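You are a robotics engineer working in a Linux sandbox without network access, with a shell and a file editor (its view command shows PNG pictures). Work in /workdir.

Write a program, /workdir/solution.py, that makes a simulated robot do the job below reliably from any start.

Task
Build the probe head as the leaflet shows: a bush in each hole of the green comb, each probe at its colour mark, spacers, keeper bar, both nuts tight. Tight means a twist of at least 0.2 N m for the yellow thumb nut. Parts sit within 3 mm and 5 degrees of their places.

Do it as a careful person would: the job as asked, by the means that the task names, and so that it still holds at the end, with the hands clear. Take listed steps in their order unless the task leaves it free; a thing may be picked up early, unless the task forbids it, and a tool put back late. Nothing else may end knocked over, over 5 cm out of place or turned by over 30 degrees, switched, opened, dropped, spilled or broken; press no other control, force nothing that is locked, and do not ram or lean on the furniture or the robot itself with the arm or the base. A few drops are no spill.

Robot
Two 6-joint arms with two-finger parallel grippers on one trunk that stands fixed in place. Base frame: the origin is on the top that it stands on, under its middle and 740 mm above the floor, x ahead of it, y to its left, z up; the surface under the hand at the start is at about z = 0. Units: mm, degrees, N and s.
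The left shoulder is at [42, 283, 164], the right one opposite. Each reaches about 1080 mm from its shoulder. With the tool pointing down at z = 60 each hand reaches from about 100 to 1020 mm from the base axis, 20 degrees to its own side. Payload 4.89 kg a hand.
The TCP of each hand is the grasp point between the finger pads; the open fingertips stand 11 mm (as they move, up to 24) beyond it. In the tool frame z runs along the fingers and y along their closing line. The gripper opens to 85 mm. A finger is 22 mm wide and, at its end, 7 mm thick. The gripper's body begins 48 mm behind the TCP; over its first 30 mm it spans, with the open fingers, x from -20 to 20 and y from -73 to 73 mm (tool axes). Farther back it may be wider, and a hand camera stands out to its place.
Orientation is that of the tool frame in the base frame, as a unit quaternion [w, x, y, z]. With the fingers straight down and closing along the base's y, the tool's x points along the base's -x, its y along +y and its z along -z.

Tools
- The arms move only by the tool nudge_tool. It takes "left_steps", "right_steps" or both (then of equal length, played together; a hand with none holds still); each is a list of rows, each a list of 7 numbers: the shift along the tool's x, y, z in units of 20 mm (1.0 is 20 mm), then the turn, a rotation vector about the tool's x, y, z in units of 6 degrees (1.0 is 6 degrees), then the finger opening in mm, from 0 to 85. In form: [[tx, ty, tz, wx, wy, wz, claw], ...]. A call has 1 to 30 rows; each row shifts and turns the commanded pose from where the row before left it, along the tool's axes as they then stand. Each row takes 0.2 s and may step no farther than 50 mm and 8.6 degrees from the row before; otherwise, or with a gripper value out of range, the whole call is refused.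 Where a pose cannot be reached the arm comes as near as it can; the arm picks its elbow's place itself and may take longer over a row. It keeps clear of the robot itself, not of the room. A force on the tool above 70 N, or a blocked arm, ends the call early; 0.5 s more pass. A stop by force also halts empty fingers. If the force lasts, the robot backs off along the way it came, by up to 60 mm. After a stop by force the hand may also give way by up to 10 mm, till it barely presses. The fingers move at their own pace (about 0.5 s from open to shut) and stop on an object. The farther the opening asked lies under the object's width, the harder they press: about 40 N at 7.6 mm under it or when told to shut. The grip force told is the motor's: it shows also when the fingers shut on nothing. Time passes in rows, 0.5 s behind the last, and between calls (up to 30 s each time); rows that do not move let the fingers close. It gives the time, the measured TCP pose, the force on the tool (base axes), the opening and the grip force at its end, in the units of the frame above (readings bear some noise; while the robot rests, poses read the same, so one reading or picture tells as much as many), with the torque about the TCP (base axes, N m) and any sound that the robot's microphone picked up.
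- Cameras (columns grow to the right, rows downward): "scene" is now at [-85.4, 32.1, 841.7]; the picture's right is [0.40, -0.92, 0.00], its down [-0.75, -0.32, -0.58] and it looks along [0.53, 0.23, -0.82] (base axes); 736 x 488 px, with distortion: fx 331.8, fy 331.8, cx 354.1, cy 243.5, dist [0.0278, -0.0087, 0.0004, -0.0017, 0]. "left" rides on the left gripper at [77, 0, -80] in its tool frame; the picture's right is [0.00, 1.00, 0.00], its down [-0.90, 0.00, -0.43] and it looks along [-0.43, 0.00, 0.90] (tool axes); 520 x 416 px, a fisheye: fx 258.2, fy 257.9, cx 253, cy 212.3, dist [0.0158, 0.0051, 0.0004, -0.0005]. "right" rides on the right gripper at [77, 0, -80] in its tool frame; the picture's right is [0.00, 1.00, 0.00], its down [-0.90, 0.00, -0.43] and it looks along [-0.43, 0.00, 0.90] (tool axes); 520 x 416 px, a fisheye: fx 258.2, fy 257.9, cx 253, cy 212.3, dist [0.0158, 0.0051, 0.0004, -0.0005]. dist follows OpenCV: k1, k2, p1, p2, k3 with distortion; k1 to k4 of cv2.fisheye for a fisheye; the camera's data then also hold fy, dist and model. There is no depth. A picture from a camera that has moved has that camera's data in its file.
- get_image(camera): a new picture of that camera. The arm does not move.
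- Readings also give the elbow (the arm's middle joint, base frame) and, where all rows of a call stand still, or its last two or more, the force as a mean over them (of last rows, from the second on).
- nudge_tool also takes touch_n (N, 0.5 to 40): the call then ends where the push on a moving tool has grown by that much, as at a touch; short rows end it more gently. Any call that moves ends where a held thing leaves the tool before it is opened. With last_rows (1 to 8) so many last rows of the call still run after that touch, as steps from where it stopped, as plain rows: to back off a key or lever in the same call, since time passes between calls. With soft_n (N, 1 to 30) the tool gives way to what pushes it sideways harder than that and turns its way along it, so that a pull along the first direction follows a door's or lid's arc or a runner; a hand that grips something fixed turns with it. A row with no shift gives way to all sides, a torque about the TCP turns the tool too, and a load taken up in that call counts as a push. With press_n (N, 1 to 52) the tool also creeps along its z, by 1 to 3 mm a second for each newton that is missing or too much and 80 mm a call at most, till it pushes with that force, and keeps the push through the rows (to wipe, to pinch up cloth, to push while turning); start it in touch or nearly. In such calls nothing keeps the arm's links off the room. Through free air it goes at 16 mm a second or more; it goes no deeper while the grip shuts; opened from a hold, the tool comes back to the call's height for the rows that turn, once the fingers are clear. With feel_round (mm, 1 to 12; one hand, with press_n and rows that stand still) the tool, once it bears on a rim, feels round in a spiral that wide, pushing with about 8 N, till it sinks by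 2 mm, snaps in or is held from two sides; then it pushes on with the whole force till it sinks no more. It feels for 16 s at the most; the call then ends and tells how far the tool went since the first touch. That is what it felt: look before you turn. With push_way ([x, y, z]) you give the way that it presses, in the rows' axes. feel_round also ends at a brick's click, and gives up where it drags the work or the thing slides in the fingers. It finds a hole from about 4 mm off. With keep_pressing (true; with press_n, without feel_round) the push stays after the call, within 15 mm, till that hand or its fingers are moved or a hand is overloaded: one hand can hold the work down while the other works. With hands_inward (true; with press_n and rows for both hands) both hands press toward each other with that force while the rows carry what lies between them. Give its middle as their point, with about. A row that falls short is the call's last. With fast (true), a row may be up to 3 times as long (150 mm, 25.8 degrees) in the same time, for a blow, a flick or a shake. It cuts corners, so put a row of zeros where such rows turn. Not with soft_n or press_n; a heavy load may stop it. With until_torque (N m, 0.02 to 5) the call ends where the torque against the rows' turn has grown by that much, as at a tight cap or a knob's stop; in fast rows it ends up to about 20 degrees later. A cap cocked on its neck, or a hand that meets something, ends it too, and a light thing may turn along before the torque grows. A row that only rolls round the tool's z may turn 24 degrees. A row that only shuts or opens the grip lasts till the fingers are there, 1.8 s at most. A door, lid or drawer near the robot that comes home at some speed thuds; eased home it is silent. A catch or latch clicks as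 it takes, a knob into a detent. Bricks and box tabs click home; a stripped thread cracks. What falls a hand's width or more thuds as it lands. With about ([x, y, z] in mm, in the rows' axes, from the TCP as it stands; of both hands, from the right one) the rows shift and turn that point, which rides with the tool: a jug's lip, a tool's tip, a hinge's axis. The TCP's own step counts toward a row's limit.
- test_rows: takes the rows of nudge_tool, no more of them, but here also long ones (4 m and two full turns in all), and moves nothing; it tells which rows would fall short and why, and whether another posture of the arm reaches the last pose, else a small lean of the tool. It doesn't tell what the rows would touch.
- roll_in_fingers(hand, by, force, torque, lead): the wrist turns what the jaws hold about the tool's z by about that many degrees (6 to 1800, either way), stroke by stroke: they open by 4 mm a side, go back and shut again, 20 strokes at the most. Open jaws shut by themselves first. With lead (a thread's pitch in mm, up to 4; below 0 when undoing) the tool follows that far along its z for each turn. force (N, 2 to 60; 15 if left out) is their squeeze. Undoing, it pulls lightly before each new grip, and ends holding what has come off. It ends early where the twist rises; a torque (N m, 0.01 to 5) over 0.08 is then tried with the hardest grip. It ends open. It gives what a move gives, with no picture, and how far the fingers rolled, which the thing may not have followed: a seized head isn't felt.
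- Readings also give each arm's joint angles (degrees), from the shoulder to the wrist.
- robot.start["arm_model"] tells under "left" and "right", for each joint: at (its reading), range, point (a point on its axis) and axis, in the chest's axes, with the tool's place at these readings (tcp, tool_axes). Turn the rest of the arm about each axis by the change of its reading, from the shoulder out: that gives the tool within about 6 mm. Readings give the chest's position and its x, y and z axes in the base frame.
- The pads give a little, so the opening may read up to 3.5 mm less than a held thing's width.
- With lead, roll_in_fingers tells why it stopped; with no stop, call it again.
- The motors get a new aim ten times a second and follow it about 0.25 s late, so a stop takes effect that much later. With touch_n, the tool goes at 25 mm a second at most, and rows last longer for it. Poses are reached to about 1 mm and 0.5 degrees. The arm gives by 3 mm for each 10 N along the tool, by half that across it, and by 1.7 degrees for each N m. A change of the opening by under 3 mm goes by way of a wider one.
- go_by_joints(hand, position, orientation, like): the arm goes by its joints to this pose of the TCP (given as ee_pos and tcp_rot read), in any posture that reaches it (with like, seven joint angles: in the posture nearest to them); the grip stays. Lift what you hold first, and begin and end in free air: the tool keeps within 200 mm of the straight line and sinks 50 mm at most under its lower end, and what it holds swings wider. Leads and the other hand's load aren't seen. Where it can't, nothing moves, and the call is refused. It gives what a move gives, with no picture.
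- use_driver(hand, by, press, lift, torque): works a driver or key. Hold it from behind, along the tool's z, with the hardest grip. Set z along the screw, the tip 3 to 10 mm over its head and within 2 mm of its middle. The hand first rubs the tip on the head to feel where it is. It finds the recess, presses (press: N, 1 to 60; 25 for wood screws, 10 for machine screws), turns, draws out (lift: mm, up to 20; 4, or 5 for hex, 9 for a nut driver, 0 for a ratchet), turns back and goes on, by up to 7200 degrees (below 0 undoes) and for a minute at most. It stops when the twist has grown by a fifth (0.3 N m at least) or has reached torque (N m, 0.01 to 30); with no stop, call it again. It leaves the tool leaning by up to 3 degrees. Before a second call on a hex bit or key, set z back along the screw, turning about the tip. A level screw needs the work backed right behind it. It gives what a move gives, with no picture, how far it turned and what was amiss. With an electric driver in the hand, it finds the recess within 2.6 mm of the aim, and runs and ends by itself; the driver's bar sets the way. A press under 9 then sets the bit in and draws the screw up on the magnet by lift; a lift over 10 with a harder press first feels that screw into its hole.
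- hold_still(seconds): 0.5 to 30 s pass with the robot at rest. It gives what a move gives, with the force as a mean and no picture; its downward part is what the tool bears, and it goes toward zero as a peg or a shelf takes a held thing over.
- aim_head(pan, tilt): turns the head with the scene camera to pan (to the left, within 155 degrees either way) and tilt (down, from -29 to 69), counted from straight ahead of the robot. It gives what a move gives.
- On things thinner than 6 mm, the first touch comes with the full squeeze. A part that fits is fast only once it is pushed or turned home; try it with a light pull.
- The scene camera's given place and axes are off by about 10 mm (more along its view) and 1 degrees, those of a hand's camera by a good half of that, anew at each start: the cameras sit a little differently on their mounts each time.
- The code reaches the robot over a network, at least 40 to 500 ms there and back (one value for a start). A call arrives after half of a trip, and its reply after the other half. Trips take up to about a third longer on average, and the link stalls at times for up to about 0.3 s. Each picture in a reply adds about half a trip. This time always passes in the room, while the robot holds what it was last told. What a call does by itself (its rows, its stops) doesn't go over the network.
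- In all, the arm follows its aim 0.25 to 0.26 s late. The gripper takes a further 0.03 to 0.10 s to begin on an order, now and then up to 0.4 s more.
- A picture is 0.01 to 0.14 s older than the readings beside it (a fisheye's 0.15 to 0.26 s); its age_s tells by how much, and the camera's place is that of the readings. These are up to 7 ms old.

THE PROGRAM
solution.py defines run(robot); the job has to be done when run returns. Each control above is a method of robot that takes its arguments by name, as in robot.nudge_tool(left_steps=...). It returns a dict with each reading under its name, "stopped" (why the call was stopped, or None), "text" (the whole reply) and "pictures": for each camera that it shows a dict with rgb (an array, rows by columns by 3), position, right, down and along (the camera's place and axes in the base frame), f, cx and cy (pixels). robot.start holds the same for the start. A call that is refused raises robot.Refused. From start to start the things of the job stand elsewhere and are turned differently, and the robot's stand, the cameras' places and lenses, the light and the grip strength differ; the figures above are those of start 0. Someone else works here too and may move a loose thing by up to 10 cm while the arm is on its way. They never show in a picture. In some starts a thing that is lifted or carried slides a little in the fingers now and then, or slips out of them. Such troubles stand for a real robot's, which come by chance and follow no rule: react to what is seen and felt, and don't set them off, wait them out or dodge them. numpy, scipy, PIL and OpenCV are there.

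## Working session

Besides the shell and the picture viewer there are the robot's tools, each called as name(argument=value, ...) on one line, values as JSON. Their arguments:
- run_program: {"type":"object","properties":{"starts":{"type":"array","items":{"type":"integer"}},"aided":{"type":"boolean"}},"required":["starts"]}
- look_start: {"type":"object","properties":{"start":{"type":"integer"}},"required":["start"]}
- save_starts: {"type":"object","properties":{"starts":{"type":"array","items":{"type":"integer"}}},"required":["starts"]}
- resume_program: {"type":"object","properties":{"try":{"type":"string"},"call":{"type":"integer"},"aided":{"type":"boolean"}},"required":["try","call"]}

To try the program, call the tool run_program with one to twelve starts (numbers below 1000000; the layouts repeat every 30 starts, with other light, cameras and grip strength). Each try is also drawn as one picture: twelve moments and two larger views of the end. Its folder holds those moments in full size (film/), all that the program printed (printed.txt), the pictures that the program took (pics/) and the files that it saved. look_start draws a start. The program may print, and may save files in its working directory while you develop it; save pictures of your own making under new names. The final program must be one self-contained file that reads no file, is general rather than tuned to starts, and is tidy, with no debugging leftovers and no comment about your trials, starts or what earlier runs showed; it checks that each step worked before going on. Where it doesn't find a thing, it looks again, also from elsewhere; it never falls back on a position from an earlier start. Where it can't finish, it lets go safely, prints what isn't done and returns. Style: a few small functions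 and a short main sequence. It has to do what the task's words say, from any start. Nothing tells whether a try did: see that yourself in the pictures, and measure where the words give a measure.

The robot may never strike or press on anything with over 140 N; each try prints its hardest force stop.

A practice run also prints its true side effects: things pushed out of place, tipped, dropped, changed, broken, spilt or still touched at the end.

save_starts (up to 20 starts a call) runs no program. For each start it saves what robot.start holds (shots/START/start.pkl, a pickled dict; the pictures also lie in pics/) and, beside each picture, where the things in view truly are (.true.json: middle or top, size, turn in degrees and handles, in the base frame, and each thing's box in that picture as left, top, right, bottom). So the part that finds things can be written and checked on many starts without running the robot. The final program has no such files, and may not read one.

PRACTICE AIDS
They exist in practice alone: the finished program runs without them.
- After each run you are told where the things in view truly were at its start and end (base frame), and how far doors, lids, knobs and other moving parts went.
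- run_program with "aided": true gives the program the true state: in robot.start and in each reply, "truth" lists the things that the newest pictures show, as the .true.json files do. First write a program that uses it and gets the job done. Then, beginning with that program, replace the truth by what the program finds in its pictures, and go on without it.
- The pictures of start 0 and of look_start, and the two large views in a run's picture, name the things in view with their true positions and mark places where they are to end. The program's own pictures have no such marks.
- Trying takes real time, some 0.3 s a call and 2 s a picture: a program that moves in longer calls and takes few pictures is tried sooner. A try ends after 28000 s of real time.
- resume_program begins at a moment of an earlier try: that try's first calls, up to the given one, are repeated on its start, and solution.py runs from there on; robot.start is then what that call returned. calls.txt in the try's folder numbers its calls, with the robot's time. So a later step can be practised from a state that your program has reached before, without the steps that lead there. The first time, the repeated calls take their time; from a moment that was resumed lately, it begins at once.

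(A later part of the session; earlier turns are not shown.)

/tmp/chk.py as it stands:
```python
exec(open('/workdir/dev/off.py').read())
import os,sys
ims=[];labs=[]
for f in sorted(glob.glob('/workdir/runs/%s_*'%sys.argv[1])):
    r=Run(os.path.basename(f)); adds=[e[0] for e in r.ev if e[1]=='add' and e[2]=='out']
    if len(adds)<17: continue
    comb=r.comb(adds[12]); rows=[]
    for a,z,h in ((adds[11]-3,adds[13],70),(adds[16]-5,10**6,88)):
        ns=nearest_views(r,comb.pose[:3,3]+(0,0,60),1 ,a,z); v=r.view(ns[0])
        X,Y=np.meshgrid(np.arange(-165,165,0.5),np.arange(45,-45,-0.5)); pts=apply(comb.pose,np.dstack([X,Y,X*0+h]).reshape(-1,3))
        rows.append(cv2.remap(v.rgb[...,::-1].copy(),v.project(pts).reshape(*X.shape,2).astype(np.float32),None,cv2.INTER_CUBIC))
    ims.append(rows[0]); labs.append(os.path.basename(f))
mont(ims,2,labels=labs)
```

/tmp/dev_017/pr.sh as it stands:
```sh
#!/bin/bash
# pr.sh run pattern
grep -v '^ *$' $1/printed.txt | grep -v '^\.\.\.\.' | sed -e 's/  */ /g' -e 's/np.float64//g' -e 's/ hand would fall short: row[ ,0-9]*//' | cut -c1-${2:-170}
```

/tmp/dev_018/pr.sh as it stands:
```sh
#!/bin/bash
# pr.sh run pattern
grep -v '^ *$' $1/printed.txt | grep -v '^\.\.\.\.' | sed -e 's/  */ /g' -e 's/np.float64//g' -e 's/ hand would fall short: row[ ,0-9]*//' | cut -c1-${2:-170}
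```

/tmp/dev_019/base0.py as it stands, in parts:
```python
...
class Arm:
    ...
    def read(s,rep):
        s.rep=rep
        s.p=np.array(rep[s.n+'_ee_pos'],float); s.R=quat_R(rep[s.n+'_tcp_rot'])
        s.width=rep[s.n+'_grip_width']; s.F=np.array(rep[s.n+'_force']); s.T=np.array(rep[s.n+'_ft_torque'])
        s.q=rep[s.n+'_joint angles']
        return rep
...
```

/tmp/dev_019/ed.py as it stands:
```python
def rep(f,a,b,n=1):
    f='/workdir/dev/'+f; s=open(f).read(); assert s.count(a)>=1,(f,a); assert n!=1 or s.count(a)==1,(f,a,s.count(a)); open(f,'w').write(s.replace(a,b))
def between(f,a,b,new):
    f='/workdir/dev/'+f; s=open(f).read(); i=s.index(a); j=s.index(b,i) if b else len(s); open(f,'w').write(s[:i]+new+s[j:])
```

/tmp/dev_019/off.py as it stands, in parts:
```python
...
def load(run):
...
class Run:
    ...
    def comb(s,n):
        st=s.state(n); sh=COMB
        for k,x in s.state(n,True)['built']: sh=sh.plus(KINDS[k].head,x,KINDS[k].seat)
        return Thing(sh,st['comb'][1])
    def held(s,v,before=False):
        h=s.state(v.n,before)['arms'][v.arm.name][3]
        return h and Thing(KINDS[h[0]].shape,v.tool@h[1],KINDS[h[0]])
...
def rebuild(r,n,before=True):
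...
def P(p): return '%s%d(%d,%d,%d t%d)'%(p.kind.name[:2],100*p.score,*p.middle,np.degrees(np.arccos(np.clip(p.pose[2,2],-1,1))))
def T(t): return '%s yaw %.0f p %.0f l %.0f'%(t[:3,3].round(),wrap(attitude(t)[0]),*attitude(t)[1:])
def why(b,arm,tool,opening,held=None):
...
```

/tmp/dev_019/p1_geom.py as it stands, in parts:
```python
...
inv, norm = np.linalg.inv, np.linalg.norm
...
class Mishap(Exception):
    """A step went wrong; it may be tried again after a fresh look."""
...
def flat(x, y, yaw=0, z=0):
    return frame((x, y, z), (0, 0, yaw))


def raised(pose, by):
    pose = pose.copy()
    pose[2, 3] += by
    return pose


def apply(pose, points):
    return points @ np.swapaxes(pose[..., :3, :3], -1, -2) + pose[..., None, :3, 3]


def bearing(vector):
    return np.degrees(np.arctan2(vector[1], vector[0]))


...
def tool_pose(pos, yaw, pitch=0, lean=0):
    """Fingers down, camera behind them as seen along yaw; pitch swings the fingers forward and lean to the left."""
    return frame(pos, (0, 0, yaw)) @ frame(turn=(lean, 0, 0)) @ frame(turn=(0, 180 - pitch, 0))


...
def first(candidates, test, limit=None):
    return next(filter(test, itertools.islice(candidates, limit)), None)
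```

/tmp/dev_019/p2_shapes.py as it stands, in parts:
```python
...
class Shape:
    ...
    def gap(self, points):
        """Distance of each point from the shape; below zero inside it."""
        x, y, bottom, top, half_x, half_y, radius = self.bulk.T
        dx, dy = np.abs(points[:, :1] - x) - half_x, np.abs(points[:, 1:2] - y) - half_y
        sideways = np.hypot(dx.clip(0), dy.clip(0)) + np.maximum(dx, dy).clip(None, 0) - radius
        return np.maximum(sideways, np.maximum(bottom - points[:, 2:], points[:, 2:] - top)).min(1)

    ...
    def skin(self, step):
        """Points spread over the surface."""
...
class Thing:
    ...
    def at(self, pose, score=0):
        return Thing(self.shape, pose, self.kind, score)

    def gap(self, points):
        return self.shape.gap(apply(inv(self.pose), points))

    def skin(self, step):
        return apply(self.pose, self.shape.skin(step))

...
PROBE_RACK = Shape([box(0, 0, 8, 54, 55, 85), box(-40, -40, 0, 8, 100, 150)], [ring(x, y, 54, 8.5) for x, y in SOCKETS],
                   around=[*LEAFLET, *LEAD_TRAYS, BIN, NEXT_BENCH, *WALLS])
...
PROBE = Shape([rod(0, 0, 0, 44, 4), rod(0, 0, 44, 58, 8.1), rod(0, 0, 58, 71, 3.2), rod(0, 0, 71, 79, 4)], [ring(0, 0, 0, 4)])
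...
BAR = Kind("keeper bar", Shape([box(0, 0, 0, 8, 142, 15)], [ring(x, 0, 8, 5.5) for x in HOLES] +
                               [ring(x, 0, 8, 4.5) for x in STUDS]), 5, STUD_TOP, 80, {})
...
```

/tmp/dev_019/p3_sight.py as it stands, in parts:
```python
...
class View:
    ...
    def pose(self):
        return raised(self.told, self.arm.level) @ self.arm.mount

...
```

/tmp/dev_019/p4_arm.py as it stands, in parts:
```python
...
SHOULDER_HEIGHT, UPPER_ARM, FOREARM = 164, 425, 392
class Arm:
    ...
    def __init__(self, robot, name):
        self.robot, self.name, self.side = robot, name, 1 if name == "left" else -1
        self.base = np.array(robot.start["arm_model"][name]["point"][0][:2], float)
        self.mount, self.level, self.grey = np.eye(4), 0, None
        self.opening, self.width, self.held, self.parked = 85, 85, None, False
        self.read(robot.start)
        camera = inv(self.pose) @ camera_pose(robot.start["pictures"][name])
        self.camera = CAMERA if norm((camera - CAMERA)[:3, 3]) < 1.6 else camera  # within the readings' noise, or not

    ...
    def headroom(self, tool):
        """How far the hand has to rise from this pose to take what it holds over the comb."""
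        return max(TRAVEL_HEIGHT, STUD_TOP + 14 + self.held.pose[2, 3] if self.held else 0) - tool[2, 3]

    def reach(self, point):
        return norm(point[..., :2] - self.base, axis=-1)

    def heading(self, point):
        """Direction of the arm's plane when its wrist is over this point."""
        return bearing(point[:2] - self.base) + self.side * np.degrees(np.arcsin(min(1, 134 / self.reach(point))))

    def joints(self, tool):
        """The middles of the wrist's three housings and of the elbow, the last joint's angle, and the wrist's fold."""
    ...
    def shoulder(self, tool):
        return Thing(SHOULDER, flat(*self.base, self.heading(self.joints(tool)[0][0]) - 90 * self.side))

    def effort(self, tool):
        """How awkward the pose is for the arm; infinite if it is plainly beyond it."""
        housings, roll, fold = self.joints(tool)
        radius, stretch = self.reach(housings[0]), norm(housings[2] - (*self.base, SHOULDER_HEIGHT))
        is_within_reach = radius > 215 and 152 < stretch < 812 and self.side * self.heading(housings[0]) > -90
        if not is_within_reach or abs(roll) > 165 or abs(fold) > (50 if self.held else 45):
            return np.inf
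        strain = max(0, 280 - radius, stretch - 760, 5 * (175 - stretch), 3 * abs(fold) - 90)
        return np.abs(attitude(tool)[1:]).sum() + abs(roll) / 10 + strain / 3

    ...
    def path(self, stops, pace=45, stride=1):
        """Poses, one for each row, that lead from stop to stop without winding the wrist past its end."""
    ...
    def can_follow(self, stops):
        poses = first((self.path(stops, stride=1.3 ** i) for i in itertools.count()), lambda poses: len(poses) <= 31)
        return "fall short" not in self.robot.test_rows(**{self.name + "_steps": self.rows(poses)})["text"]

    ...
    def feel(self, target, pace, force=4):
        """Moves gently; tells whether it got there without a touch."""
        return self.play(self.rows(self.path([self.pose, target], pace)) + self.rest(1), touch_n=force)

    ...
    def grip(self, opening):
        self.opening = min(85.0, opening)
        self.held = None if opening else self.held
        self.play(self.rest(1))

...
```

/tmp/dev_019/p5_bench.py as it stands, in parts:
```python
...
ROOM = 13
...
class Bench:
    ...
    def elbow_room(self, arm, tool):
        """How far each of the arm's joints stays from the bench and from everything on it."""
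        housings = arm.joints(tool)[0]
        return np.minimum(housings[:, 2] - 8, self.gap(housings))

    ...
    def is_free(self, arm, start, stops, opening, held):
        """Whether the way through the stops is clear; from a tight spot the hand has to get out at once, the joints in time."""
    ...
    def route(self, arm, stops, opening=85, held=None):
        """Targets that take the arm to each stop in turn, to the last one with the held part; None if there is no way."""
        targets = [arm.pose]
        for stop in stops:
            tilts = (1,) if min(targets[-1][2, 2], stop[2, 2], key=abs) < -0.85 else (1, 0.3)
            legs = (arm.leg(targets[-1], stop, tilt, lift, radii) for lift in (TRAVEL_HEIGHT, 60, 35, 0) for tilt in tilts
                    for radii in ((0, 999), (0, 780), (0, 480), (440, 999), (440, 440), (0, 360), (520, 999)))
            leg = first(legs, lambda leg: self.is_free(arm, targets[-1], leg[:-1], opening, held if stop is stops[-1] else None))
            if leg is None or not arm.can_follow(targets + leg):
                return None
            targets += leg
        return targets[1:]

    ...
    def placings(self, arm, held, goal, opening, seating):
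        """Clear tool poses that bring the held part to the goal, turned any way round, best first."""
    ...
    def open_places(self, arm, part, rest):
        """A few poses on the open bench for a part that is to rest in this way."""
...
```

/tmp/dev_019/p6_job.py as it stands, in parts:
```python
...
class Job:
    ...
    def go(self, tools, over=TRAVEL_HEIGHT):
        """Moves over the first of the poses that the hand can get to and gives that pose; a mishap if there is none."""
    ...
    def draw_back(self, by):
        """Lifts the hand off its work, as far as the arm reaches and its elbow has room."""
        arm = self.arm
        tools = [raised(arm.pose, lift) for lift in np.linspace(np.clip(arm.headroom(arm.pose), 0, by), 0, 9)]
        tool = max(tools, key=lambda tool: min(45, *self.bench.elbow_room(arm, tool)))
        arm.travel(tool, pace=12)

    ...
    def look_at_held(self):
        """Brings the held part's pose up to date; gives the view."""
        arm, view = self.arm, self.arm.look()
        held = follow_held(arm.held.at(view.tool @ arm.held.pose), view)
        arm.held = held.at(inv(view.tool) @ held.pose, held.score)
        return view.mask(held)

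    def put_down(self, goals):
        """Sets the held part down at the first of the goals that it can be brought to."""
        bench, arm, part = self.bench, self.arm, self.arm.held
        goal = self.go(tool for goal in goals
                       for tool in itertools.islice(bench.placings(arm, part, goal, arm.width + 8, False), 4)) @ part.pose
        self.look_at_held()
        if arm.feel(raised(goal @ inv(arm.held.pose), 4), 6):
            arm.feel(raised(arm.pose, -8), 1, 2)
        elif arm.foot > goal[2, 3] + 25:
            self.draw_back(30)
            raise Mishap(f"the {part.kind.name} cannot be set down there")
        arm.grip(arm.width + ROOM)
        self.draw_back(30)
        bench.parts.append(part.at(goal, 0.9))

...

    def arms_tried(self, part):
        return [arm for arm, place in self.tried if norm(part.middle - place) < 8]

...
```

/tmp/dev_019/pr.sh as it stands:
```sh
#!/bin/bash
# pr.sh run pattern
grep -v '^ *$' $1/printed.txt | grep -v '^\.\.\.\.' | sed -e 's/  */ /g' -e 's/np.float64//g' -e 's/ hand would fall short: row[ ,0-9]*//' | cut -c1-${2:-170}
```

```bash
cd /workdir; cat > /tmp/t40.py <<'E'
exec(open('/workdir/dev/off.py').read())
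r=Run('019_start121'); job=rebuild(r,482,False); b=job.bench; arm=job.left
print(T(arm.pose), arm.held and arm.held.pose.round(1), arm.opening, arm.width)
print([P(p) for p in b.parts], {('p' if k is PROBE_RACK else 'b'):v.pose[:3,3] for k,v in b.racks.items()})
print('comb',b.comb.pose[:3,3],bearing(b.comb.pose[:,0]))
print('elbow',b.elbow_room(arm,arm.pose), 'effort',arm.effort(arm.pose), why(b,arm,arm.pose,arm.width,arm.held))
print('shoulder gap',arm.shoulder(arm.pose).gap(apply(arm.pose,arm.held.skin(20))).min())
tools=list(b.placings(arm,arm.held,b.comb.pose@flat(0,0,0,BAR.seat),arm.width+ROOM,True))
print([T(t) for t in tools])
for stop in tools:
  for lift in (185,60,35,0):
    for radii in ((0, 999), (0, 780), (0, 480), (440, 999), (440, 440), (0, 360), (520, 999)):
        leg=arm.leg(arm.pose,stop,1,lift,radii)
        ok=b.is_free(arm,arm.pose,leg[:-1],arm.width,arm.held)
        bad=[(i,T(t),why(b,arm,t,arm.width,arm.held)) for i,t in enumerate(arm.path(leg[:-1])) if why(b,arm,t,arm.width,arm.held)]
        print(lift,radii,ok,bad[:2],len(bad))
for l in r.log[470:488]:
    print(l[0], l[2].get('text','')[:200] if l[0]=='test_rows' else '')
E
OMP_NUM_THREADS=1 python /tmp/t40.py; dev/pr.sh runs/019_start121 260 | grep -n "#4[6-9][0-9]" | head -30
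```

```text
[248. 493.  58.] yaw -90 p 19 l 1 [[ -0.9  -0.   -0.3 -26.7]
 [  0.    1.   -0.   -0. ]
 [  0.3   0.   -0.9  40.9]
 [  0.    0.    0.    1. ]] 0 30.1
['nu76(212,-342,18 t0)', 'nu76(223,-252,18 t0)'] {'p': array([ 347.48, -164.82,    0.  ]), 'b': array([347.83, 414.43,  -0.  ])}
comb [243.34  66.99  -0.  ] -8.436745460776613
elbow [248.56 292.86 280.2  152.37] effort inf ['effort']
shoulder gap 57.60023099568046
['[205.  73. 109.] yaw -8 p 20 l 0', '[282.  61. 109.] yaw 172 p 20 l 0']
185 (0, 999) False [(0, '[248. 493. 185.] yaw -90 p 19 l 1', ['shoulder-held', 'effort']), (1, '[267. 475. 185.] yaw -84 p 19 l 1', ['shoulder-held'])] 3
185 (0, 780) False [(0, '[248. 493. 185.] yaw -90 p 19 l 1', ['shoulder-held', 'effort']), (1, '[267. 475. 185.] yaw -84 p 19 l 1', ['shoulder-held'])] 3
185 (0, 480) False [(0, '[248. 493. 185.] yaw -90 p 19 l 1', ['shoulder-held', 'effort']), (1, '[267. 475. 185.] yaw -84 p 19 l 1', ['shoulder-held'])] 3
185 (440, 999) False [(0, '[248. 493. 185.] yaw -90 p 19 l 1', ['shoulder-held', 'effort']), (1, '[285. 507. 185.] yaw -90 p 19 l 1', ['shoulder-held'])] 7
185 (440, 440) False [(0, '[248. 493. 185.] yaw -90 p 19 l 1', ['shoulder-held', 'effort']), (1, '[285. 507. 185.] yaw -90 p 19 l 1', ['shoulder-held'])] 7
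185 (0, 360) False [(0, '[248. 493. 185.] yaw -90 p 19 l 1', ['shoulder-held', 'effort']), (1, '[267. 473. 185.] yaw -84 p 19 l 1', ['shoulder-held'])] 6
185 (520, 999) False [(0, '[248. 493. 185.] yaw -90 p 19 l 1', ['shoulder-held', 'effort']), (1, '[285. 507. 185.] yaw -90 p 19 l 1', ['shoulder-held'])] 12
60 (0, 999) False [(0, '[248. 493. 118.] yaw -90 p 19 l 1', ['shoulder-held', 'effort']), (1, '[248. 493. 152.] yaw -90 p 19 l 1', ['shoulder-held', 'effort'])] 5
60 (0, 780) False [(0, '[248. 493. 118.] yaw -90 p 19 l 1', ['shoulder-held', 'effort']), (1, '[248. 493. 152.] yaw -90 p 19 l 1', ['shoulder-held', 'effort'])] 5
60 (0, 480) False [(0, '[248. 493. 118.] yaw -90 p 19 l 1', ['shoulder-held', 'effort']), (1, '[248. 493. 152.] yaw -90 p 19 l 1', ['shoulder-held', 'effort'])] 5
60 (440, 999) False [(0, '[248. 493. 118.] yaw -90 p 19 l 1', ['shoulder-held', 'effort']), (1, '[285. 507. 118.] yaw -90 p 19 l 1', ['shoulder-held'])] 7
60 (440, 440) False [(0, '[248. 493. 118.] yaw -90 p 19 l 1', ['shoulder-held', 'effort']), (1, '[285. 507. 118.] yaw -90 p 19 l 1', ['shoulder-held'])] 7
60 (0, 360) False [(0, '[248. 493. 118.] yaw -90 p 19 l 1', ['shoulder-held', 'effort']), (1, '[248. 493. 152.] yaw -90 p 19 l 1', ['shoulder-held', 'effort'])] 8
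60 (520, 999) False [(0, '[248. 493. 118.] yaw -90 p 19 l 1', ['shoulder-held', 'effort']), (1, '[285. 507. 118.] yaw -90 p 19 l 1', ['shoulder-held'])] 12
35 (0, 999) False [(0, '[248. 493.  93.] yaw -90 p 19 l 1', ['effort']), (1, '[248. 493. 124.] yaw -90 p 19 l 1', ['shoulder-held', 'effort'])] 6
35 (0, 780) False [(0, '[248. 493.  93.] yaw -90 p 19 l 1', ['effort']), (1, '[248. 493. 124.] yaw -90 p 19 l 1', ['shoulder-held', 'effort'])] 6
35 (0, 480) False [(0, '[248. 493.  93.] yaw -90 p 19 l 1', ['effort']), (1, '[248. 493. 124.] yaw -90 p 19 l 1', ['shoulder-held', 'effort'])] 6
35 (440, 999) False [(0, '[248. 493.  93.] yaw -90 p 19 l 1', ['effort']), (17, '[465. 247. 185.] yaw -49 p 20 l 1', [('held', 'prack')])] 6
35 (440, 440) False [(0, '[248. 493.  93.] yaw -90 p 19 l 1', ['effort']), (17, '[465. 247. 185.] yaw -49 p 20 l 1', [('held', 'prack')])] 6
35 (0, 360) False [(0, '[248. 493.  93.] yaw -90 p 19 l 1', ['effort']), (1, '[248. 493. 124.] yaw -90 p 19 l 1', ['shoulder-held', 'effort'])] 9
35 (520, 999) False [(0, '[248. 493.  93.] yaw -90 p 19 l 1', ['effort']), (18, '[566. 301. 185.] yaw -58 p 20 l 1', [('held', 'prack')])] 11
0 (0, 999) False [(0, '[248. 493.  58.] yaw -90 p 19 l 1', ['effort']), (1, '[248. 493. 101.] yaw -90 p 19 l 1', ['effort'])] 6
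0 (0, 780) False [(0, '[248. 493.  58.] yaw -90 p 19 l 1', ['effort']), (1, '[248. 493. 101.] yaw -90 p 19 l 1', ['effort'])] 6
0 (0, 480) False [(0, '[248. 493.  58.] yaw -90 p 19 l 1', ['effort']), (1, '[248. 493. 101.] yaw -90 p 19 l 1', ['effort'])] 6
0 (440, 999) False [(0, '[248. 493.  58.] yaw -90 p 19 l 1', ['effort']), (1, '[285. 507.  58.] yaw -90 p 19 l 1', [('hand', 'brack', [301.0, 496.0, 39.0]), ('held', 'brack')])] 10
0 (440, 440) False [(0, '[248. 493.  58.] yaw -90 p 19 l 1', ['effort']), (1, '[285. 507.  58.] yaw -90 p 19 l 1', [('hand', 'brack', [301.0, 496.0, 39.0]), ('held', 'brack')])] 10
0 (0, 360) False [(0, '[248. 493.  58.] yaw -90 p 19 l 1', ['effort']), (1, '[248. 493. 101.] yaw -90 p 19 l 1', ['effort'])] 9
0 (520, 999) False [(0, '[248. 493.  58.] yaw -90 p 19 l 1', ['effort']), (1, '[285. 507.  58.] yaw -90 p 19 l 1', [('hand', 'brack', [301.0, 496.0, 39.0]), ('held', 'brack')])] 15
185 (0, 999) False [(0, '[248. 493. 185.] yaw -90 p 19 l 1', ['shoulder-held', 'effort']), (1, '[270. 478. 185.] yaw -97 p 19 l 1', ['shoulder-held'])] 7
185 (0, 780) False [(0, '[248. 493. 185.] yaw -90 p 19 l 1', ['shoulder-held', 'effort']), (1, '[270. 478. 185.] yaw -97 p 19 l 1', ['shoulder-held'])] 7
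185 (0, 480) False [(0, '[248. 493. 185.] yaw -90 p 19 l 1', ['shoulder-held', 'effort']), (1, '[270. 478. 185.] yaw -97 p 19 l 1', ['shoulder-held'])] 7
185 (440, 999) False [(0, '[248. 493. 185.] yaw -90 p 19 l 1', ['shoulder-held', 'effort']), (1, '[285. 507. 185.] yaw -90 p 19 l 1', ['shoulder-held'])] 2
185 (440, 440) False [(0, '[248. 493. 185.] yaw -90 p 19 l 1', ['shoulder-held', 'effort']), (1, '[285. 507. 185.] yaw -90 p 19 l 1', ['shoulder-held'])] 2
185 (0, 360) False [(0, '[248. 493. 185.] yaw -90 p 19 l 1', ['shoulder-held', 'effort']), (1, '[265. 477. 185.] yaw -97 p 19 l 1', ['shoulder-held'])] 9
185 (520, 999) False [(0, '[248. 493. 185.] yaw -90 p 19 l 1', ['shoulder-held', 'effort']), (1, '[285. 507. 185.] yaw -90 p 19 l 1', ['shoulder-held'])] 9
60 (0, 999) False [(0, '[248. 493. 118.] yaw -90 p 19 l 1', ['shoulder-held', 'effort']), (1, '[248. 493. 152.] yaw -90 p 19 l 1', ['shoulder-held', 'effort'])] 9
60 (0, 780) False [(0, '[248. 493. 118.] yaw -90 p 19 l 1', ['shoulder-held', 'effort']), (1, '[248. 493. 152.] yaw -90 p 19 l 1', ['shoulder-held', 'effort'])] 9
60 (0, 480) False [(0, '[248. 493. 118.] yaw -90 p 19 l 1', ['shoulder-held', 'effort']), (1, '[248. 493. 152.] yaw -90 p 19 l 1', ['shoulder-held', 'effort'])] 9
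60 (440, 999) False [(0, '[248. 493. 118.] yaw -90 p 19 l 1', ['shoulder-held', 'effort']), (1, '[285. 507. 118.] yaw -90 p 19 l 1', ['shoulder-held'])] 2
60 (440, 440) False [(0, '[248. 493. 118.] yaw -90 p 19 l 1', ['shoulder-held', 'effort']), (1, '[285. 507. 118.] yaw -90 p 19 l 1', ['shoulder-held'])] 2
60 (0, 360) False [(0, '[248. 493. 118.] yaw -90 p 19 l 1', ['shoulder-held', 'effort']), (1, '[248. 493. 152.] yaw -90 p 19 l 1', ['shoulder-held', 'effort'])] 11
60 (520, 999) False [(0, '[248. 493. 118.] yaw -90 p 19 l 1', ['shoulder-held', 'effort']), (1, '[285. 507. 118.] yaw -90 p 19 l 1', ['shoulder-held'])] 9
35 (0, 999) False [(0, '[248. 493.  93.] yaw -90 p 19 l 1', ['effort']), (1, '[248. 493. 124.] yaw -90 p 19 l 1', ['shoulder-held', 'effort'])] 10
35 (0, 780) False [(0, '[248. 493.  93.] yaw -90 p 19 l 1', ['effort']), (1, '[248. 493. 124.] yaw -90 p 19 l 1', ['shoulder-held', 'effort'])] 10
35 (0, 480) False [(0, '[248. 493.  93.] yaw -90 p 19 l 1', ['effort']), (1, '[248. 493. 124.] yaw -90 p 19 l 1', ['shoulder-held', 'effort'])] 10
35 (440, 999) False [(0, '[248. 493.  93.] yaw -90 p 19 l 1', ['effort'])] 1
35 (440, 440) False [(0, '[248. 493.  93.] yaw -90 p 19 l 1', ['effort'])] 1
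35 (0, 360) False [(0, '[248. 493.  93.] yaw -90 p 19 l 1', ['effort']), (1, '[248. 493. 124.] yaw -90 p 19 l 1', ['shoulder-held', 'effort'])] 12
35 (520, 999) False [(0, '[248. 493.  93.] yaw -90 p 19 l 1', ['effort']), (16, '[580. 400. 185.] yaw -119 p 20 l 1', [('housing', 'prack', 0)])] 8
0 (0, 999) False [(0, '[248. 493.  58.] yaw -90 p 19 l 1', ['effort']), (1, '[248. 493. 101.] yaw -90 p 19 l 1', ['effort'])] 10
0 (0, 780) False [(0, '[248. 493.  58.] yaw -90 p 19 l 1', ['effort']), (1, '[248. 493. 101.] yaw -90 p 19 l 1', ['effort'])] 10
0 (0, 480) False [(0, '[248. 493.  58.] yaw -90 p 19 l 1', ['effort']), (1, '[248. 493. 101.] yaw -90 p 19 l 1', ['effort'])] 10
0 (440, 999) False [(0, '[248. 493.  58.] yaw -90 p 19 l 1', ['effort']), (1, '[285. 507.  58.] yaw -90 p 19 l 1', [('hand', 'brack', [301.0, 496.0, 39.0]), ('held', 'brack')])] 5
0 (440, 440) False [(0, '[248. 493.  58.] yaw -90 p 19 l 1', ['effort']), (1, '[285. 507.  58.] yaw -90 p 19 l 1', [('hand', 'brack', [301.0, 496.0, 39.0]), ('held', 'brack')])] 5
0 (0, 360) False [(0, '[248. 493.  58.] yaw -90 p 19 l 1', ['effort']), (1, '[248. 493. 101.] yaw -90 p 19 l 1', ['effort'])] 12
0 (520, 999) False [(0, '[248. 493.  58.] yaw -90 p 19 l 1', ['effort']), (1, '[285. 507.  58.] yaw -90 p 19 l 1', [('hand', 'brack', [301.0, 496.0, 39.0]), ('held', 'brack')])] 12
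test_rows every row is in reach
test_rows every row is in reach
test_rows every row is in reach
test_rows every row is in reach
nudge_tool 
nudge_tool 
get_image 
nudge_tool 
nudge_tool 
get_image 
nudge_tool 
nudge_tool 
nudge_tool 
nudge_tool 
nudge_tool 
test_rows every row is in reach
nudge_tool 
nudge_tool 
188:#460 731s look_at_held held [ 0.2 0.3 33.5] r [ 0. -0.4 0. ] s0.55 
189:#461 732s aim ('[370.6 48. 135.8] yaw -8 p -0.3 l -0.0', '[243.4 66.7 -0. ] t0 s0.60') 
190: #463 736s ['insert'] nudge z 121.3 [ 0. -0.3 0. ] stopped in row 3 (right hand): TOUCH
191: #464 741s ['insert'] nudge z 89.1 [-0.7 -0.2 1. ] the right tool went since the first touch: [1.0, -0.1, -32.1] | stopped in row 5 (right hand): it sank and bears again, or is held from two sides; the commanded pose is now the measured one
192:#467 744s inspect spacer [369.9 48.5 56.5] t0 s0.47 
193:#467 744s add =========== keeper bar 0
194:#469 749s examine 
195:#472 749s pick ('left', 'keeper bar [247.8 454.6 19. ] t2 s0.87', '[248. 492.6 47. ] yaw -90 p 20.0 l 0.0')
196:#476 761s look_closely d [ 0. -0.3 -0.4] s0.87 
197:#479 765s look_closely d [-0.2 -0.1 0.1] s0.88 
198:#482 769s pick ('held [-26.7 -0. 40.9] r [ 0. 20. 0.] s0.00', 30.1) 
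201:#482 769s put_down (23, array([290., 180., 0.]), (1.0))
203:#482 769s put_down (22, array([290., 180., 0.]), (1.0))
205:#482 769s put_down (22, array([290., 180., 0.]), (1.0))
207:#482 769s put_down (22, array([290., 180., 0.]), (1.0))
209:#482 769s put_down (22, array([290., 180., 0.]), (1.0))
211:#482 769s put_down (22, array([290., 180., 0.]), (1.0))
213:#482 769s put_down (22, array([290., 180., 0.]), (1.0))
215:#482 769s put_down (22, array([290., 180., 0.]), (1.0))
217:#482 769s put_down (22, array([290., 180., 0.]), (1.0))
219:#482 769s put_down (22, array([290., 180., 0.]), (1.0))
221:#482 769s put_down (22, array([290., 180., 0.]), (1.0))
223:#482 769s put_down (22, array([290., 180., 0.]), (1.0))
225:#482 769s put_down (22, array([290., 180., 0.]), (1.0))
227:#482 769s put_down (22, array([290., 180., 0.]), (1.0))
229:#482 769s put_down (22, array([290., 180., 0.]), (1.0))
231:#482 769s put_down (22, array([290., 180., 0.]), (1.0))
233:#482 769s put_down (22, array([290., 180., 0.]), (1.0))
235:#482 769s put_down (22, array([290., 180., 0.]), (1.0))
237:#482 769s put_down (22, array([290., 180., 0.]), (1.0))
```

```bash
cd /workdir; cat > /tmp/t41.py <<'E'
exec(open('/workdir/dev/off.py').read())
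r=Run('019_start121'); job=rebuild(r,482,False); b=job.bench; arm=job.left
for tool in (arm.pose, tool_pose((248,492.6,47),-90,20), tool_pose((248,492.6,93),-90,20), raised(arm.pose,35)):
    housings, roll, fold = arm.joints(tool)
    print(T(tool), 'radius',arm.reach(housings[0]),'stretch', norm(housings[2] - (*arm.base, SHOULDER_HEIGHT)),'heading',arm.heading(housings[0]),'roll',roll,'fold',fold, arm.effort(tool))
print(r.log[481][2]['left_joint angles'])
E
OMP_NUM_THREADS=1 python /tmp/t41.py; for d in runs/019_start*; do echo $d; grep -h "Trying again\|Not done\|built" $d/printed.txt | sort | uniq -c; done; cat /tmp/t38.py
```

```text
[248. 493.  58.] yaw -90 p 19 l 1 radius 238.8031317386014 stretch 185.46080399858099 heading 74.14151012363546 roll -165.6841446768777 fold -6.456444614369625 inf
[248. 493.  47.] yaw -90 p 20 l 0 radius 243.89236810696798 stretch 180.35273013404785 heading 72.8987706609563 roll -163.8749282958166 fold -5.772266829164058 48.423370127259005
[248. 493.  93.] yaw -90 p 20 l 0 radius 243.89236810696798 stretch 218.68519664422126 heading 72.8987706609563 roll -163.8749282958166 fold -5.772266829164058 48.423370127259005
[248. 493.  93.] yaw -90 p 19 l 1 radius 238.8031317386014 stretch 215.4412645133227 heading 74.14151012363546 roll -165.6841446768777 fold -6.456444614369625 inf
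[-74.2, -31.2, 0.0, 155.4, 105.6, 83.6, -165.7]
runs/019_start121
      1 Not done: the keeper bar could not be fitted. Still to be fitted: keeper bar, nut, nut.
     30 Trying again: the left hand finds no clear way.
runs/019_start122
      1 The probe head is built.
      1 Trying again: the bush did not go in.
      1 Trying again: the spacer is not where it was seen.
runs/019_start126
      1 The probe head is built.
      1 Trying again: the keeper bar slipped out of the fingers.
      1 Trying again: the left hand cannot get at the keeper bar.
      1 Trying again: the right hand cannot get at the keeper bar.
runs/019_start128
      1 The probe head is built.
      1 Trying again: the fingers met something beside the nut.
      1 Trying again: the nut slipped out of the fingers.
      1 Trying again: the spacer slipped out of the fingers.
runs/019_start129
      1 The probe head is built.
runs/019_start130
      1 The probe head is built.
      1 Trying again: the nut is not where it was seen.
runs/019_start131
      1 The probe head is built.
      1 Trying again: the bush is not where it was seen.
      1 Trying again: the left hand cannot get at the spacer.
      1 Trying again: the nut did not go in.
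      1 Trying again: the nut has turned in the fingers.
      1 Trying again: the right hand cannot get at the spacer.
runs/019_start132
      1 The probe head is built.
runs/019_start135
      1 The probe head is built.
      1 Trying again: the bush is not where it was seen.
      1 Trying again: the right hand cannot get at the nut.
runs/019_start136
      1 The probe head is built.
      1 Trying again: the bush is not where it was seen.
runs/019_start137
      1 The probe head is built.
      1 Trying again: the bush slipped out of the fingers.
      1 Trying again: the fingers did not close on the bush.
      1 Trying again: the left hand cannot get at the bush.
      1 Trying again: the nut is not where it was seen.
runs/019_start139
      1 The probe head is built.
      1 Trying again: the spacer slipped out of the fingers.
exec(open('/workdir/dev/off.py').read())
import os,sys
# re-plan the fetches of the bar and the nuts, with both arms
for run in sorted(glob.glob('/workdir/runs/015_*'))[int(sys.argv[1])::2]:
    run=os.path.basename(run); r=Run(run); seen=set()
    for k,e in enumerate(r.ev):
        if e[1]=='fetch' and e[2]=='in':
            st=e[3]; nxt=r.ev[k+1][3]
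            gone=[p for p in st['parts'] if not any(np.allclose(p[1],q[1]) for q in nxt['parts'])]
            if not gone: continue
            kind=KINDS[gone[0][0]]; part=Thing(kind.shape,gone[0][1],kind)
            key=(kind.name,tuple((part.middle/20).round()),part.is_upright)
            if kind not in (BAR,NUT) or key in seen: continue
            seen.add(key)
            job=rebuild(r,e[0]+1,True); b=job.bench; b.parts=[p for p in b.parts if norm(p.middle-part.middle)>2]
            x=[s for s in st['steps'] if s not in st['built']][0][1]; seat=b.comb.pose@flat(x,0,0,kind.seat)
            for arm in (job.left,job.right):
                arm.held=None; arm.pose=tool_pose((300,arm.side*100,250),arm.heading(np.array([300,arm.side*100])))
                t=time.time(); n0=job.robot.tests; pl=b.plan(arm,part,seat,True)
                pp=pl and next(b.placings(arm,pl[0].held(pl[0].tool),pl[1],pl[0].opening,pl[1] is seat))
                print(run[4:],P(part),arm.name,pl and (T(pl[0].tool),'seat' if pl[1] is seat else 'rest %.0f'%pl[1][2,2],T(pp)),'%.1fs'%(time.time()-t),flush=True)
```

```bash
cd /workdir; python - <<'E'
import pickle
log=pickle.load(open('runs/019_start121/log.pkl','rb'))
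print(log[0][2]['arm_model']['left']['range'])
exec(open('/workdir/dev/ed.py').read())
rep('p4_arm.py','''        """How awkward the pose is for the arm; infinite if it is plainly beyond it."""''','''        """How awkward the pose is for the arm; infinite if it is beyond it, with some slack once a part is under way."""''')
rep('p4_arm.py','''        is_within_reach = radius > 215 and 152 < stretch < 812 and self.side * self.heading(housings[0]) > -90
        if not is_within_reach or abs(roll) > 165 or abs(fold) > (50 if self.held else 45):
            return np.inf
''','''        excess = (215 - radius, 152 - stretch, stretch - 812, -90 - self.side * self.heading(housings[0]),
                  abs(roll) - 165, abs(fold) - 45)
        if np.greater(excess, (9, 6, 4, 5, 6, 5) if self.held else 0).any():
            return np.inf
''')
rep('p5_bench.py','''            leg = first(legs, lambda leg: self.is_free(arm, targets[-1], leg[:-1], opening, held if stop is stops[-1] else None))
            if leg is None or not arm.can_follow(targets + leg):
                return None
''','''            legs = (leg for leg in legs if self.is_free(arm, targets[-1], leg[:-1], opening, held if stop is stops[-1] else None))
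            leg = first(legs, lambda leg: arm.can_follow(targets + leg), 6 if arm.held else 1)
            if leg is None:
                return None
''')
between('p6_job.py','    def put_down(self, goals):','    def arms_tried(self, part):','''    def set_down(self, goal):
        """Lowers the held part to the pose that it is over, and lets go."""
        arm, part = self.arm, self.arm.held
        self.look_at_held()
        if arm.feel(raised(goal @ inv(arm.held.pose), 4), 6):
            arm.feel(raised(arm.pose, -8), 1, 2)
        elif arm.foot > goal[2, 3] + 25:
            self.draw_back(30)
            raise Mishap(f"the {part.kind.name} cannot be set down there")
        arm.grip(arm.width + ROOM)
        self.draw_back(30)
        self.bench.parts.append(part.at(goal, 0.9))

    def put_down(self, goals):
        """Takes the held part to the first of the goals that it can be brought to."""
        bench, arm, part = self.bench, self.arm, self.arm.held
        tools = (tool for goal in goals for tool in itertools.islice(bench.placings(arm, part, goal, arm.width + 8, False), 4))
        self.set_down(self.go(tools) @ part.pose)

    def put_away(self):
        """Frees the hand; a probe, which cannot stand, is first offered to the place that it came from."""
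        arm, origin, self.origin = self.arm, self.origin, []
        part = arm.held.at(arm.pose @ arm.held.pose)
        if origin and norm((origin[0] - part.pose)[:2, 3]) < 6 and arm.headroom(arm.pose) > 60:
            return self.set_down(origin[0])  # it never got under way
        places = [pose for rest in (*part.kind.rests, np.eye(4)) for pose in self.bench.open_places(arm, part, rest)]
        self.put_down(origin + places if part.kind.shape is PROBE else places + origin)

''')
E
cat dev/ed.py; grep -n "def set_down\|def put_down\|def put_away\|def arms_tried" dev/p6_job.py; cat dev/tail.py; cat dev/build.sh
```

```text
[[-170.0, 170.0], [-95.0, 112.0], [0.0, 0.0], [2.0, 164.0], [-66.0, 273.0], [-170.0, 170.0], [-175.0, 175.0]]
def rep(f,a,b,n=1):
    f='/workdir/dev/'+f; s=open(f).read(); assert s.count(a)>=1,(f,a); assert n!=1 or s.count(a)==1,(f,a,s.count(a)); open(f,'w').write(s.replace(a,b))
def between(f,a,b,new):
    f='/workdir/dev/'+f; s=open(f).read(); i=s.index(a); j=s.index(b,i) if b else len(s); open(f,'w').write(s[:i]+new+s[j:])
223:    def set_down(self, goal):
236:    def put_down(self, goals):
242:    def put_away(self):
251:    def arms_tried(self, part):


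# ================================================================ development wrapper
import pickle as _pickle, time as _time, traceback as _tb
np.set_printoptions(precision=1, suppress=True, linewidth=200)
_LOG = []; TAG = []; SPY = [None]; STEPS = []; _EV = []
class _Spy:
    def __init__(s, robot):
        s._r = robot; s.start = robot.start; s.Refused = robot.Refused; s.n = 0; s.t = 0
        _LOG.append(('start', {}, s.strip(robot.start)))
    def strip(s, rep):
        out = dict(rep)
        if out.get('pictures'):
            out['pictures'] = {k: {**v, 'rgb': cv2.imencode('.png', v['rgb'])[1]} for k, v in out['pictures'].items()}
        return out
    def __getattr__(s, name):
        def call(**kw):
            rep = getattr(s._r, name)(**kw); s.n += 1; s.t = rep.get('time', s.t)
            _LOG.append((name, dict(kw, tag='/'.join(TAG)), s.strip(rep)))
            known = ('time', 'left_', 'right_', 'chest', 'head pan', 'left joints', 'right joints', 'hardest press', 'stops so')
            more = ' | '.join(l for l in rep['text'].split('\n') if not l.startswith(known))
            a = kw.get('hand') or ('left' if 'left_steps' in kw else 'right')
            if name == 'test_rows' and 'fall short' in more and TAG[-1:] != ['survey']: print('   #%d test %s: %s' % (s.n, TAG[-1:], more[:150]))
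            if name not in ('get_image', 'test_rows') and (more or norm(rep[a + '_force']) > 5):
                more = more.replace("the force on the tool changed by as much as was asked; the commanded pose now lies on the row's line, as far along as the tool got", 'TOUCH')
                print('   #%d %.0fs' % (s.n, s.t), TAG[-1:], name[:5], 'z %.1f' % rep[a + '_ee_pos'][2], np.array(rep[a + '_force']), more[:400])
            return rep
        return call
def dbg(*a): print('#%d %.0fs' % (SPY[0].n, SPY[0].t), *a)
def _p(t):
    if t is None: return 'None'
    return '%s%s t%.0f s%.2f' % (t.kind.name + ' ' if t.kind else '', t.pose[:3, 3], np.degrees(np.arccos(np.clip(t.pose[2, 2], -1, 1))), t.score)
def _t(T): return '%s yaw %.0f p %.1f l %.1f' % (T[:3, 3], wrap(attitude(T)[0]), *attitude(T)[1:])
def _h(h): return 'held %s r %s s%.2f' % (h.pose[:3, 3], Rotation.from_matrix(inv(frame(turn=(0, 180, 0)))[:3, :3] @ h.pose[:3, :3]).as_rotvec(degrees=True), h.score)
def _state(job):
    b = job.bench; d = lambda t: t and (t.kind.name if t.kind else None, t.pose.copy(), t.score)
    return dict(comb=d(b.comb), parts=[d(p) for p in b.parts], racks={'probe' if k is PROBE_RACK else 'bush': d(v) for k, v in b.racks.items()},
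                built=[(k.name, x) for k, x in job.built], tight=list(job.tight), surveyed=[a.name for a in job.has_surveyed], steps=[(k.name, x) for k, x in STEPS], arm=job.arm.name,
                arms={a.name: (a.mount, a.level, a.grey, d(a.held), a.opening, a.parked) for a in (job.left, job.right)})
def _trace(name, before=None, after=None):
    f = getattr(Job, name)
    def g(self, *a, **k):
        TAG.append(name); t = _time.process_time(); _EV.append((SPY[0].n, name, 'in', _state(self)))
        try:
            if before: dbg(name, before(self, *a, **k))
            r = f(self, *a, **k)
            if after: dbg(name, after(self, r, *a, **k), '(%.0f cpu)' % (_time.process_time() - t) if _time.process_time() - t > 5 else '')
            return r
        finally: TAG.pop(); _EV.append((SPY[0].n, name, 'out', _state(self)))
    setattr(Job, name, g)
_trace('overview', None, lambda s, r: (s.arm.name, _p(s.bench.comb), round(bearing(s.bench.comb.pose[:, 0])), _p(s.bench.racks.get(PROBE_RACK))))
_trace('use'); _trace('park')
_trace('survey', None, lambda s, r, *a: ' '.join('%s%s%d(%d,%d)' % (p.kind.name[:2], '' if p.is_upright else 'T%d_' % np.degrees(np.arccos(p.pose[2, 2])), 100 * p.score, *p.middle[:2]) for p in s.bench.parts if p.kind in a[1] or not a[2:] and p.kind in (RED_PROBE, BLACK_PROBE) and SPACER in a[1]))
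_trace('carry_comb', lambda s, a, b: (_t(a), _t(b)), lambda s, r, *a: (_p(s.bench.comb), round(bearing(s.bench.comb.pose[:, 0]))))
_trace('add', lambda s, k, x: '=========== %s %d' % (k.name, x))
_trace('look_closely', None, lambda s, r, p, v: 'd %s s%.2f' % ((r.pose - p.pose)[:3, 3], r.score))
_trace('pick', lambda s, g: (s.arm.name, _p(g.part), _t(g.tool)), lambda s, r, g: (_h(s.arm.held), s.arm.width))
_trace('look_at_held', None, lambda s, r: _h(s.arm.held))
_trace('aim', None, lambda s, r, *a: (_t(s.arm.pose), _p(s.bench.comb)))
_trace('put_down', lambda s, g: (len(g), g[0][:3, 3], round(g[0][2, 2], 1))); _trace('insert'); _trace('screw_down', None, lambda s, r, *a: (_t(s.arm.pose), s.tight)); _trace('screw_again', lambda s, *a: a); _trace('fetch'); _trace('examine', None, lambda s, r, p: (_p(p), _p(r)) if r is not p else '')
_trace('inspect', None, lambda s, r, *a: _p(r))
_rl = Job.read_leaflet
def _steps(s):
    steps = _rl(s); STEPS[:] = ONLY(s, steps) if 'ONLY' in globals() else steps
    return list(STEPS)
Job.read_leaflet = _steps
def _restore(robot):
    """Dev only: the job as it stood in an earlier try."""
    import base64, zlib
    model, st = _pickle.loads(zlib.decompress(base64.b64decode(STATE))); robot.start = dict(robot.start, arm_model=model); _LOG[0][2]['arm_model'] = model
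    K = {k.name: k for k in PLACES}; job = Job(robot); b = job.bench; sh = COMB
    for k, x in st['built']: sh = sh.plus(K[k].head, x, K[k].seat); job.built.append((K[k], x))
    R = {'probe': PROBE_RACK, 'bush': BUSH_RACK}
    b.comb = Thing(sh, st['comb'][1]); b.racks = {R[k]: Thing(R[k], v[1]) for k, v in st['racks'].items()}
    b.parts = [Thing(K[k].shape, p, K[k], sc) for k, p, sc in st['parts']]
    for a in (job.left, job.right):
        a.mount, a.level, a.grey, h, a.opening, a.parked = st['arms'][a.name]; a.read(robot.start); a.held = h and Thing(K[h[0]].shape, h[1], K[h[0]])
    job.arm = getattr(job, st['arm']); job.has_surveyed = [getattr(job, n) for n in st.get('surveyed', ('left', 'right'))]
    job.tight = st.get('tight', []); STEPS[:] = [(K[k], x) for k, x in st.get('steps', ()) if (k, x) not in st['built']]
    return job
_run = run
def run(robot):
    SPY[0] = _Spy(robot); t = _time.process_time()
    try: RESUME(_restore(SPY[0])) if 'STATE' in globals() else _run(SPY[0])
    except Exception: print(_tb.format_exc())
    finally:
        _pickle.dump(_LOG, open('log.pkl', 'wb')); _pickle.dump(_EV, open('events.pkl', 'wb'))
        dbg('cpu %.0f' % (_time.process_time() - t)); print('.' * 1900)
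#!/bin/bash
cd /workdir/dev; cat p[0-9]_*.py $@ > ../solution.py; python -m pyflakes ../solution.py 2>/dev/null; python -c "exec(open('../solution.py').read())"; wc -l ../solution.py
```

```bash
cd /workdir; python - <<'E'
exec(open('/workdir/dev/ed.py').read())
between('p6_job.py','    def put_away(self):','    def arms_tried(self, part):','''    def put_away(self):
        """Frees the hand; a probe, which cannot stand, is first offered to the place that it came from."""
        arm, origin, self.origin = self.arm, self.origin, []
        part = arm.held.at(arm.pose @ arm.held.pose)
        places = [pose for rest in (*part.kind.rests, np.eye(4)) for pose in self.bench.open_places(arm, part, rest)]
        try:
            self.put_down(origin + places if part.kind.shape is PROBE else places + origin)
        except Mishap:
            pose = arm.held and arm.pose @ arm.held.pose
            if not (arm.held and origin and norm((origin[0] - pose)[:2, 3]) < 6):
                raise
            self.set_down(raised(pose, origin[0][2, 3] - pose[2, 3]))  # it never got under way

''')
E
cat > /tmp/t42.py <<'E'
exec(open('/workdir/dev/off.py').read())
r=Run('019_start121'); job=rebuild(r,482,False); b=job.bench; arm=job.left
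tools=list(b.placings(arm,arm.held,b.comb.pose@flat(0,0,0,BAR.seat),arm.width+ROOM,True))
for t in tools:
    t0=time.time(); ro=b.route(arm,[t],arm.width,arm.held); print(T(t), ro and [T(x) for x in ro], job.robot.tests, time.time()-t0)
E
OMP_NUM_THREADS=1 python /tmp/t42.py; (OMP_NUM_THREADS=1 timeout 400 python /tmp/t36.py 1 | tail -3) & rm -f /tmp/a.png; OMP_NUM_THREADS=1 python /tmp/chk.py 019; wait
```

```text
[205.  73. 109.] yaw -8 p 20 l 0 None 0 0.49658679962158203
[282.  61. 109.] yaw 172 p 20 l 0 ['[248. 493.  93.] yaw -90 p 19 l 1', '[470. 579.  93.] yaw -90 p 19 l 1', '[470. 579. 185.] yaw -90 p 19 l 1', '[470. 579. 185.] yaw -90 p 19 l 1', '[292.  46. 185.] yaw 172 p 20 l 0', '[292.  46. 185.] yaw 172 p 20 l 0', '[292.  46. 144.] yaw 172 p 20 l 0', '[282.  61. 144.] yaw 172 p 20 l 0', '[282.  61. 109.] yaw 172 p 20 l 0'] 1 0.22516560554504395
1728 0
```

View /tmp/a.png

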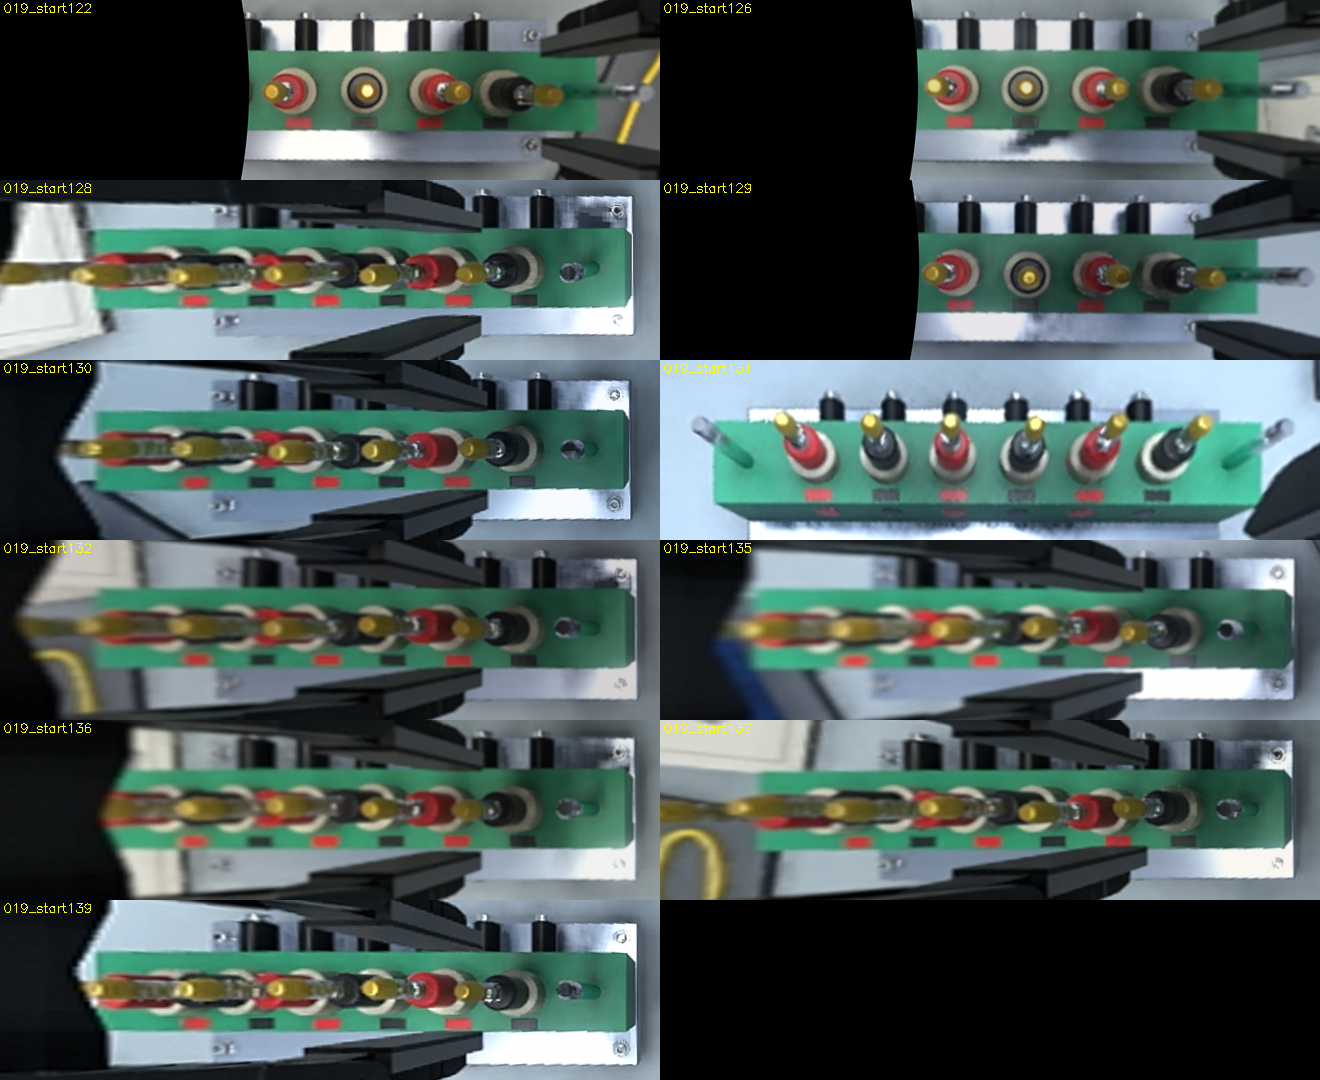

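```bash
cd /workdir; dev/build.sh tail.py; rm -rf /tmp/dev_020; cp -r dev /tmp/dev_020
```

```text
1622 ../solution.py
```

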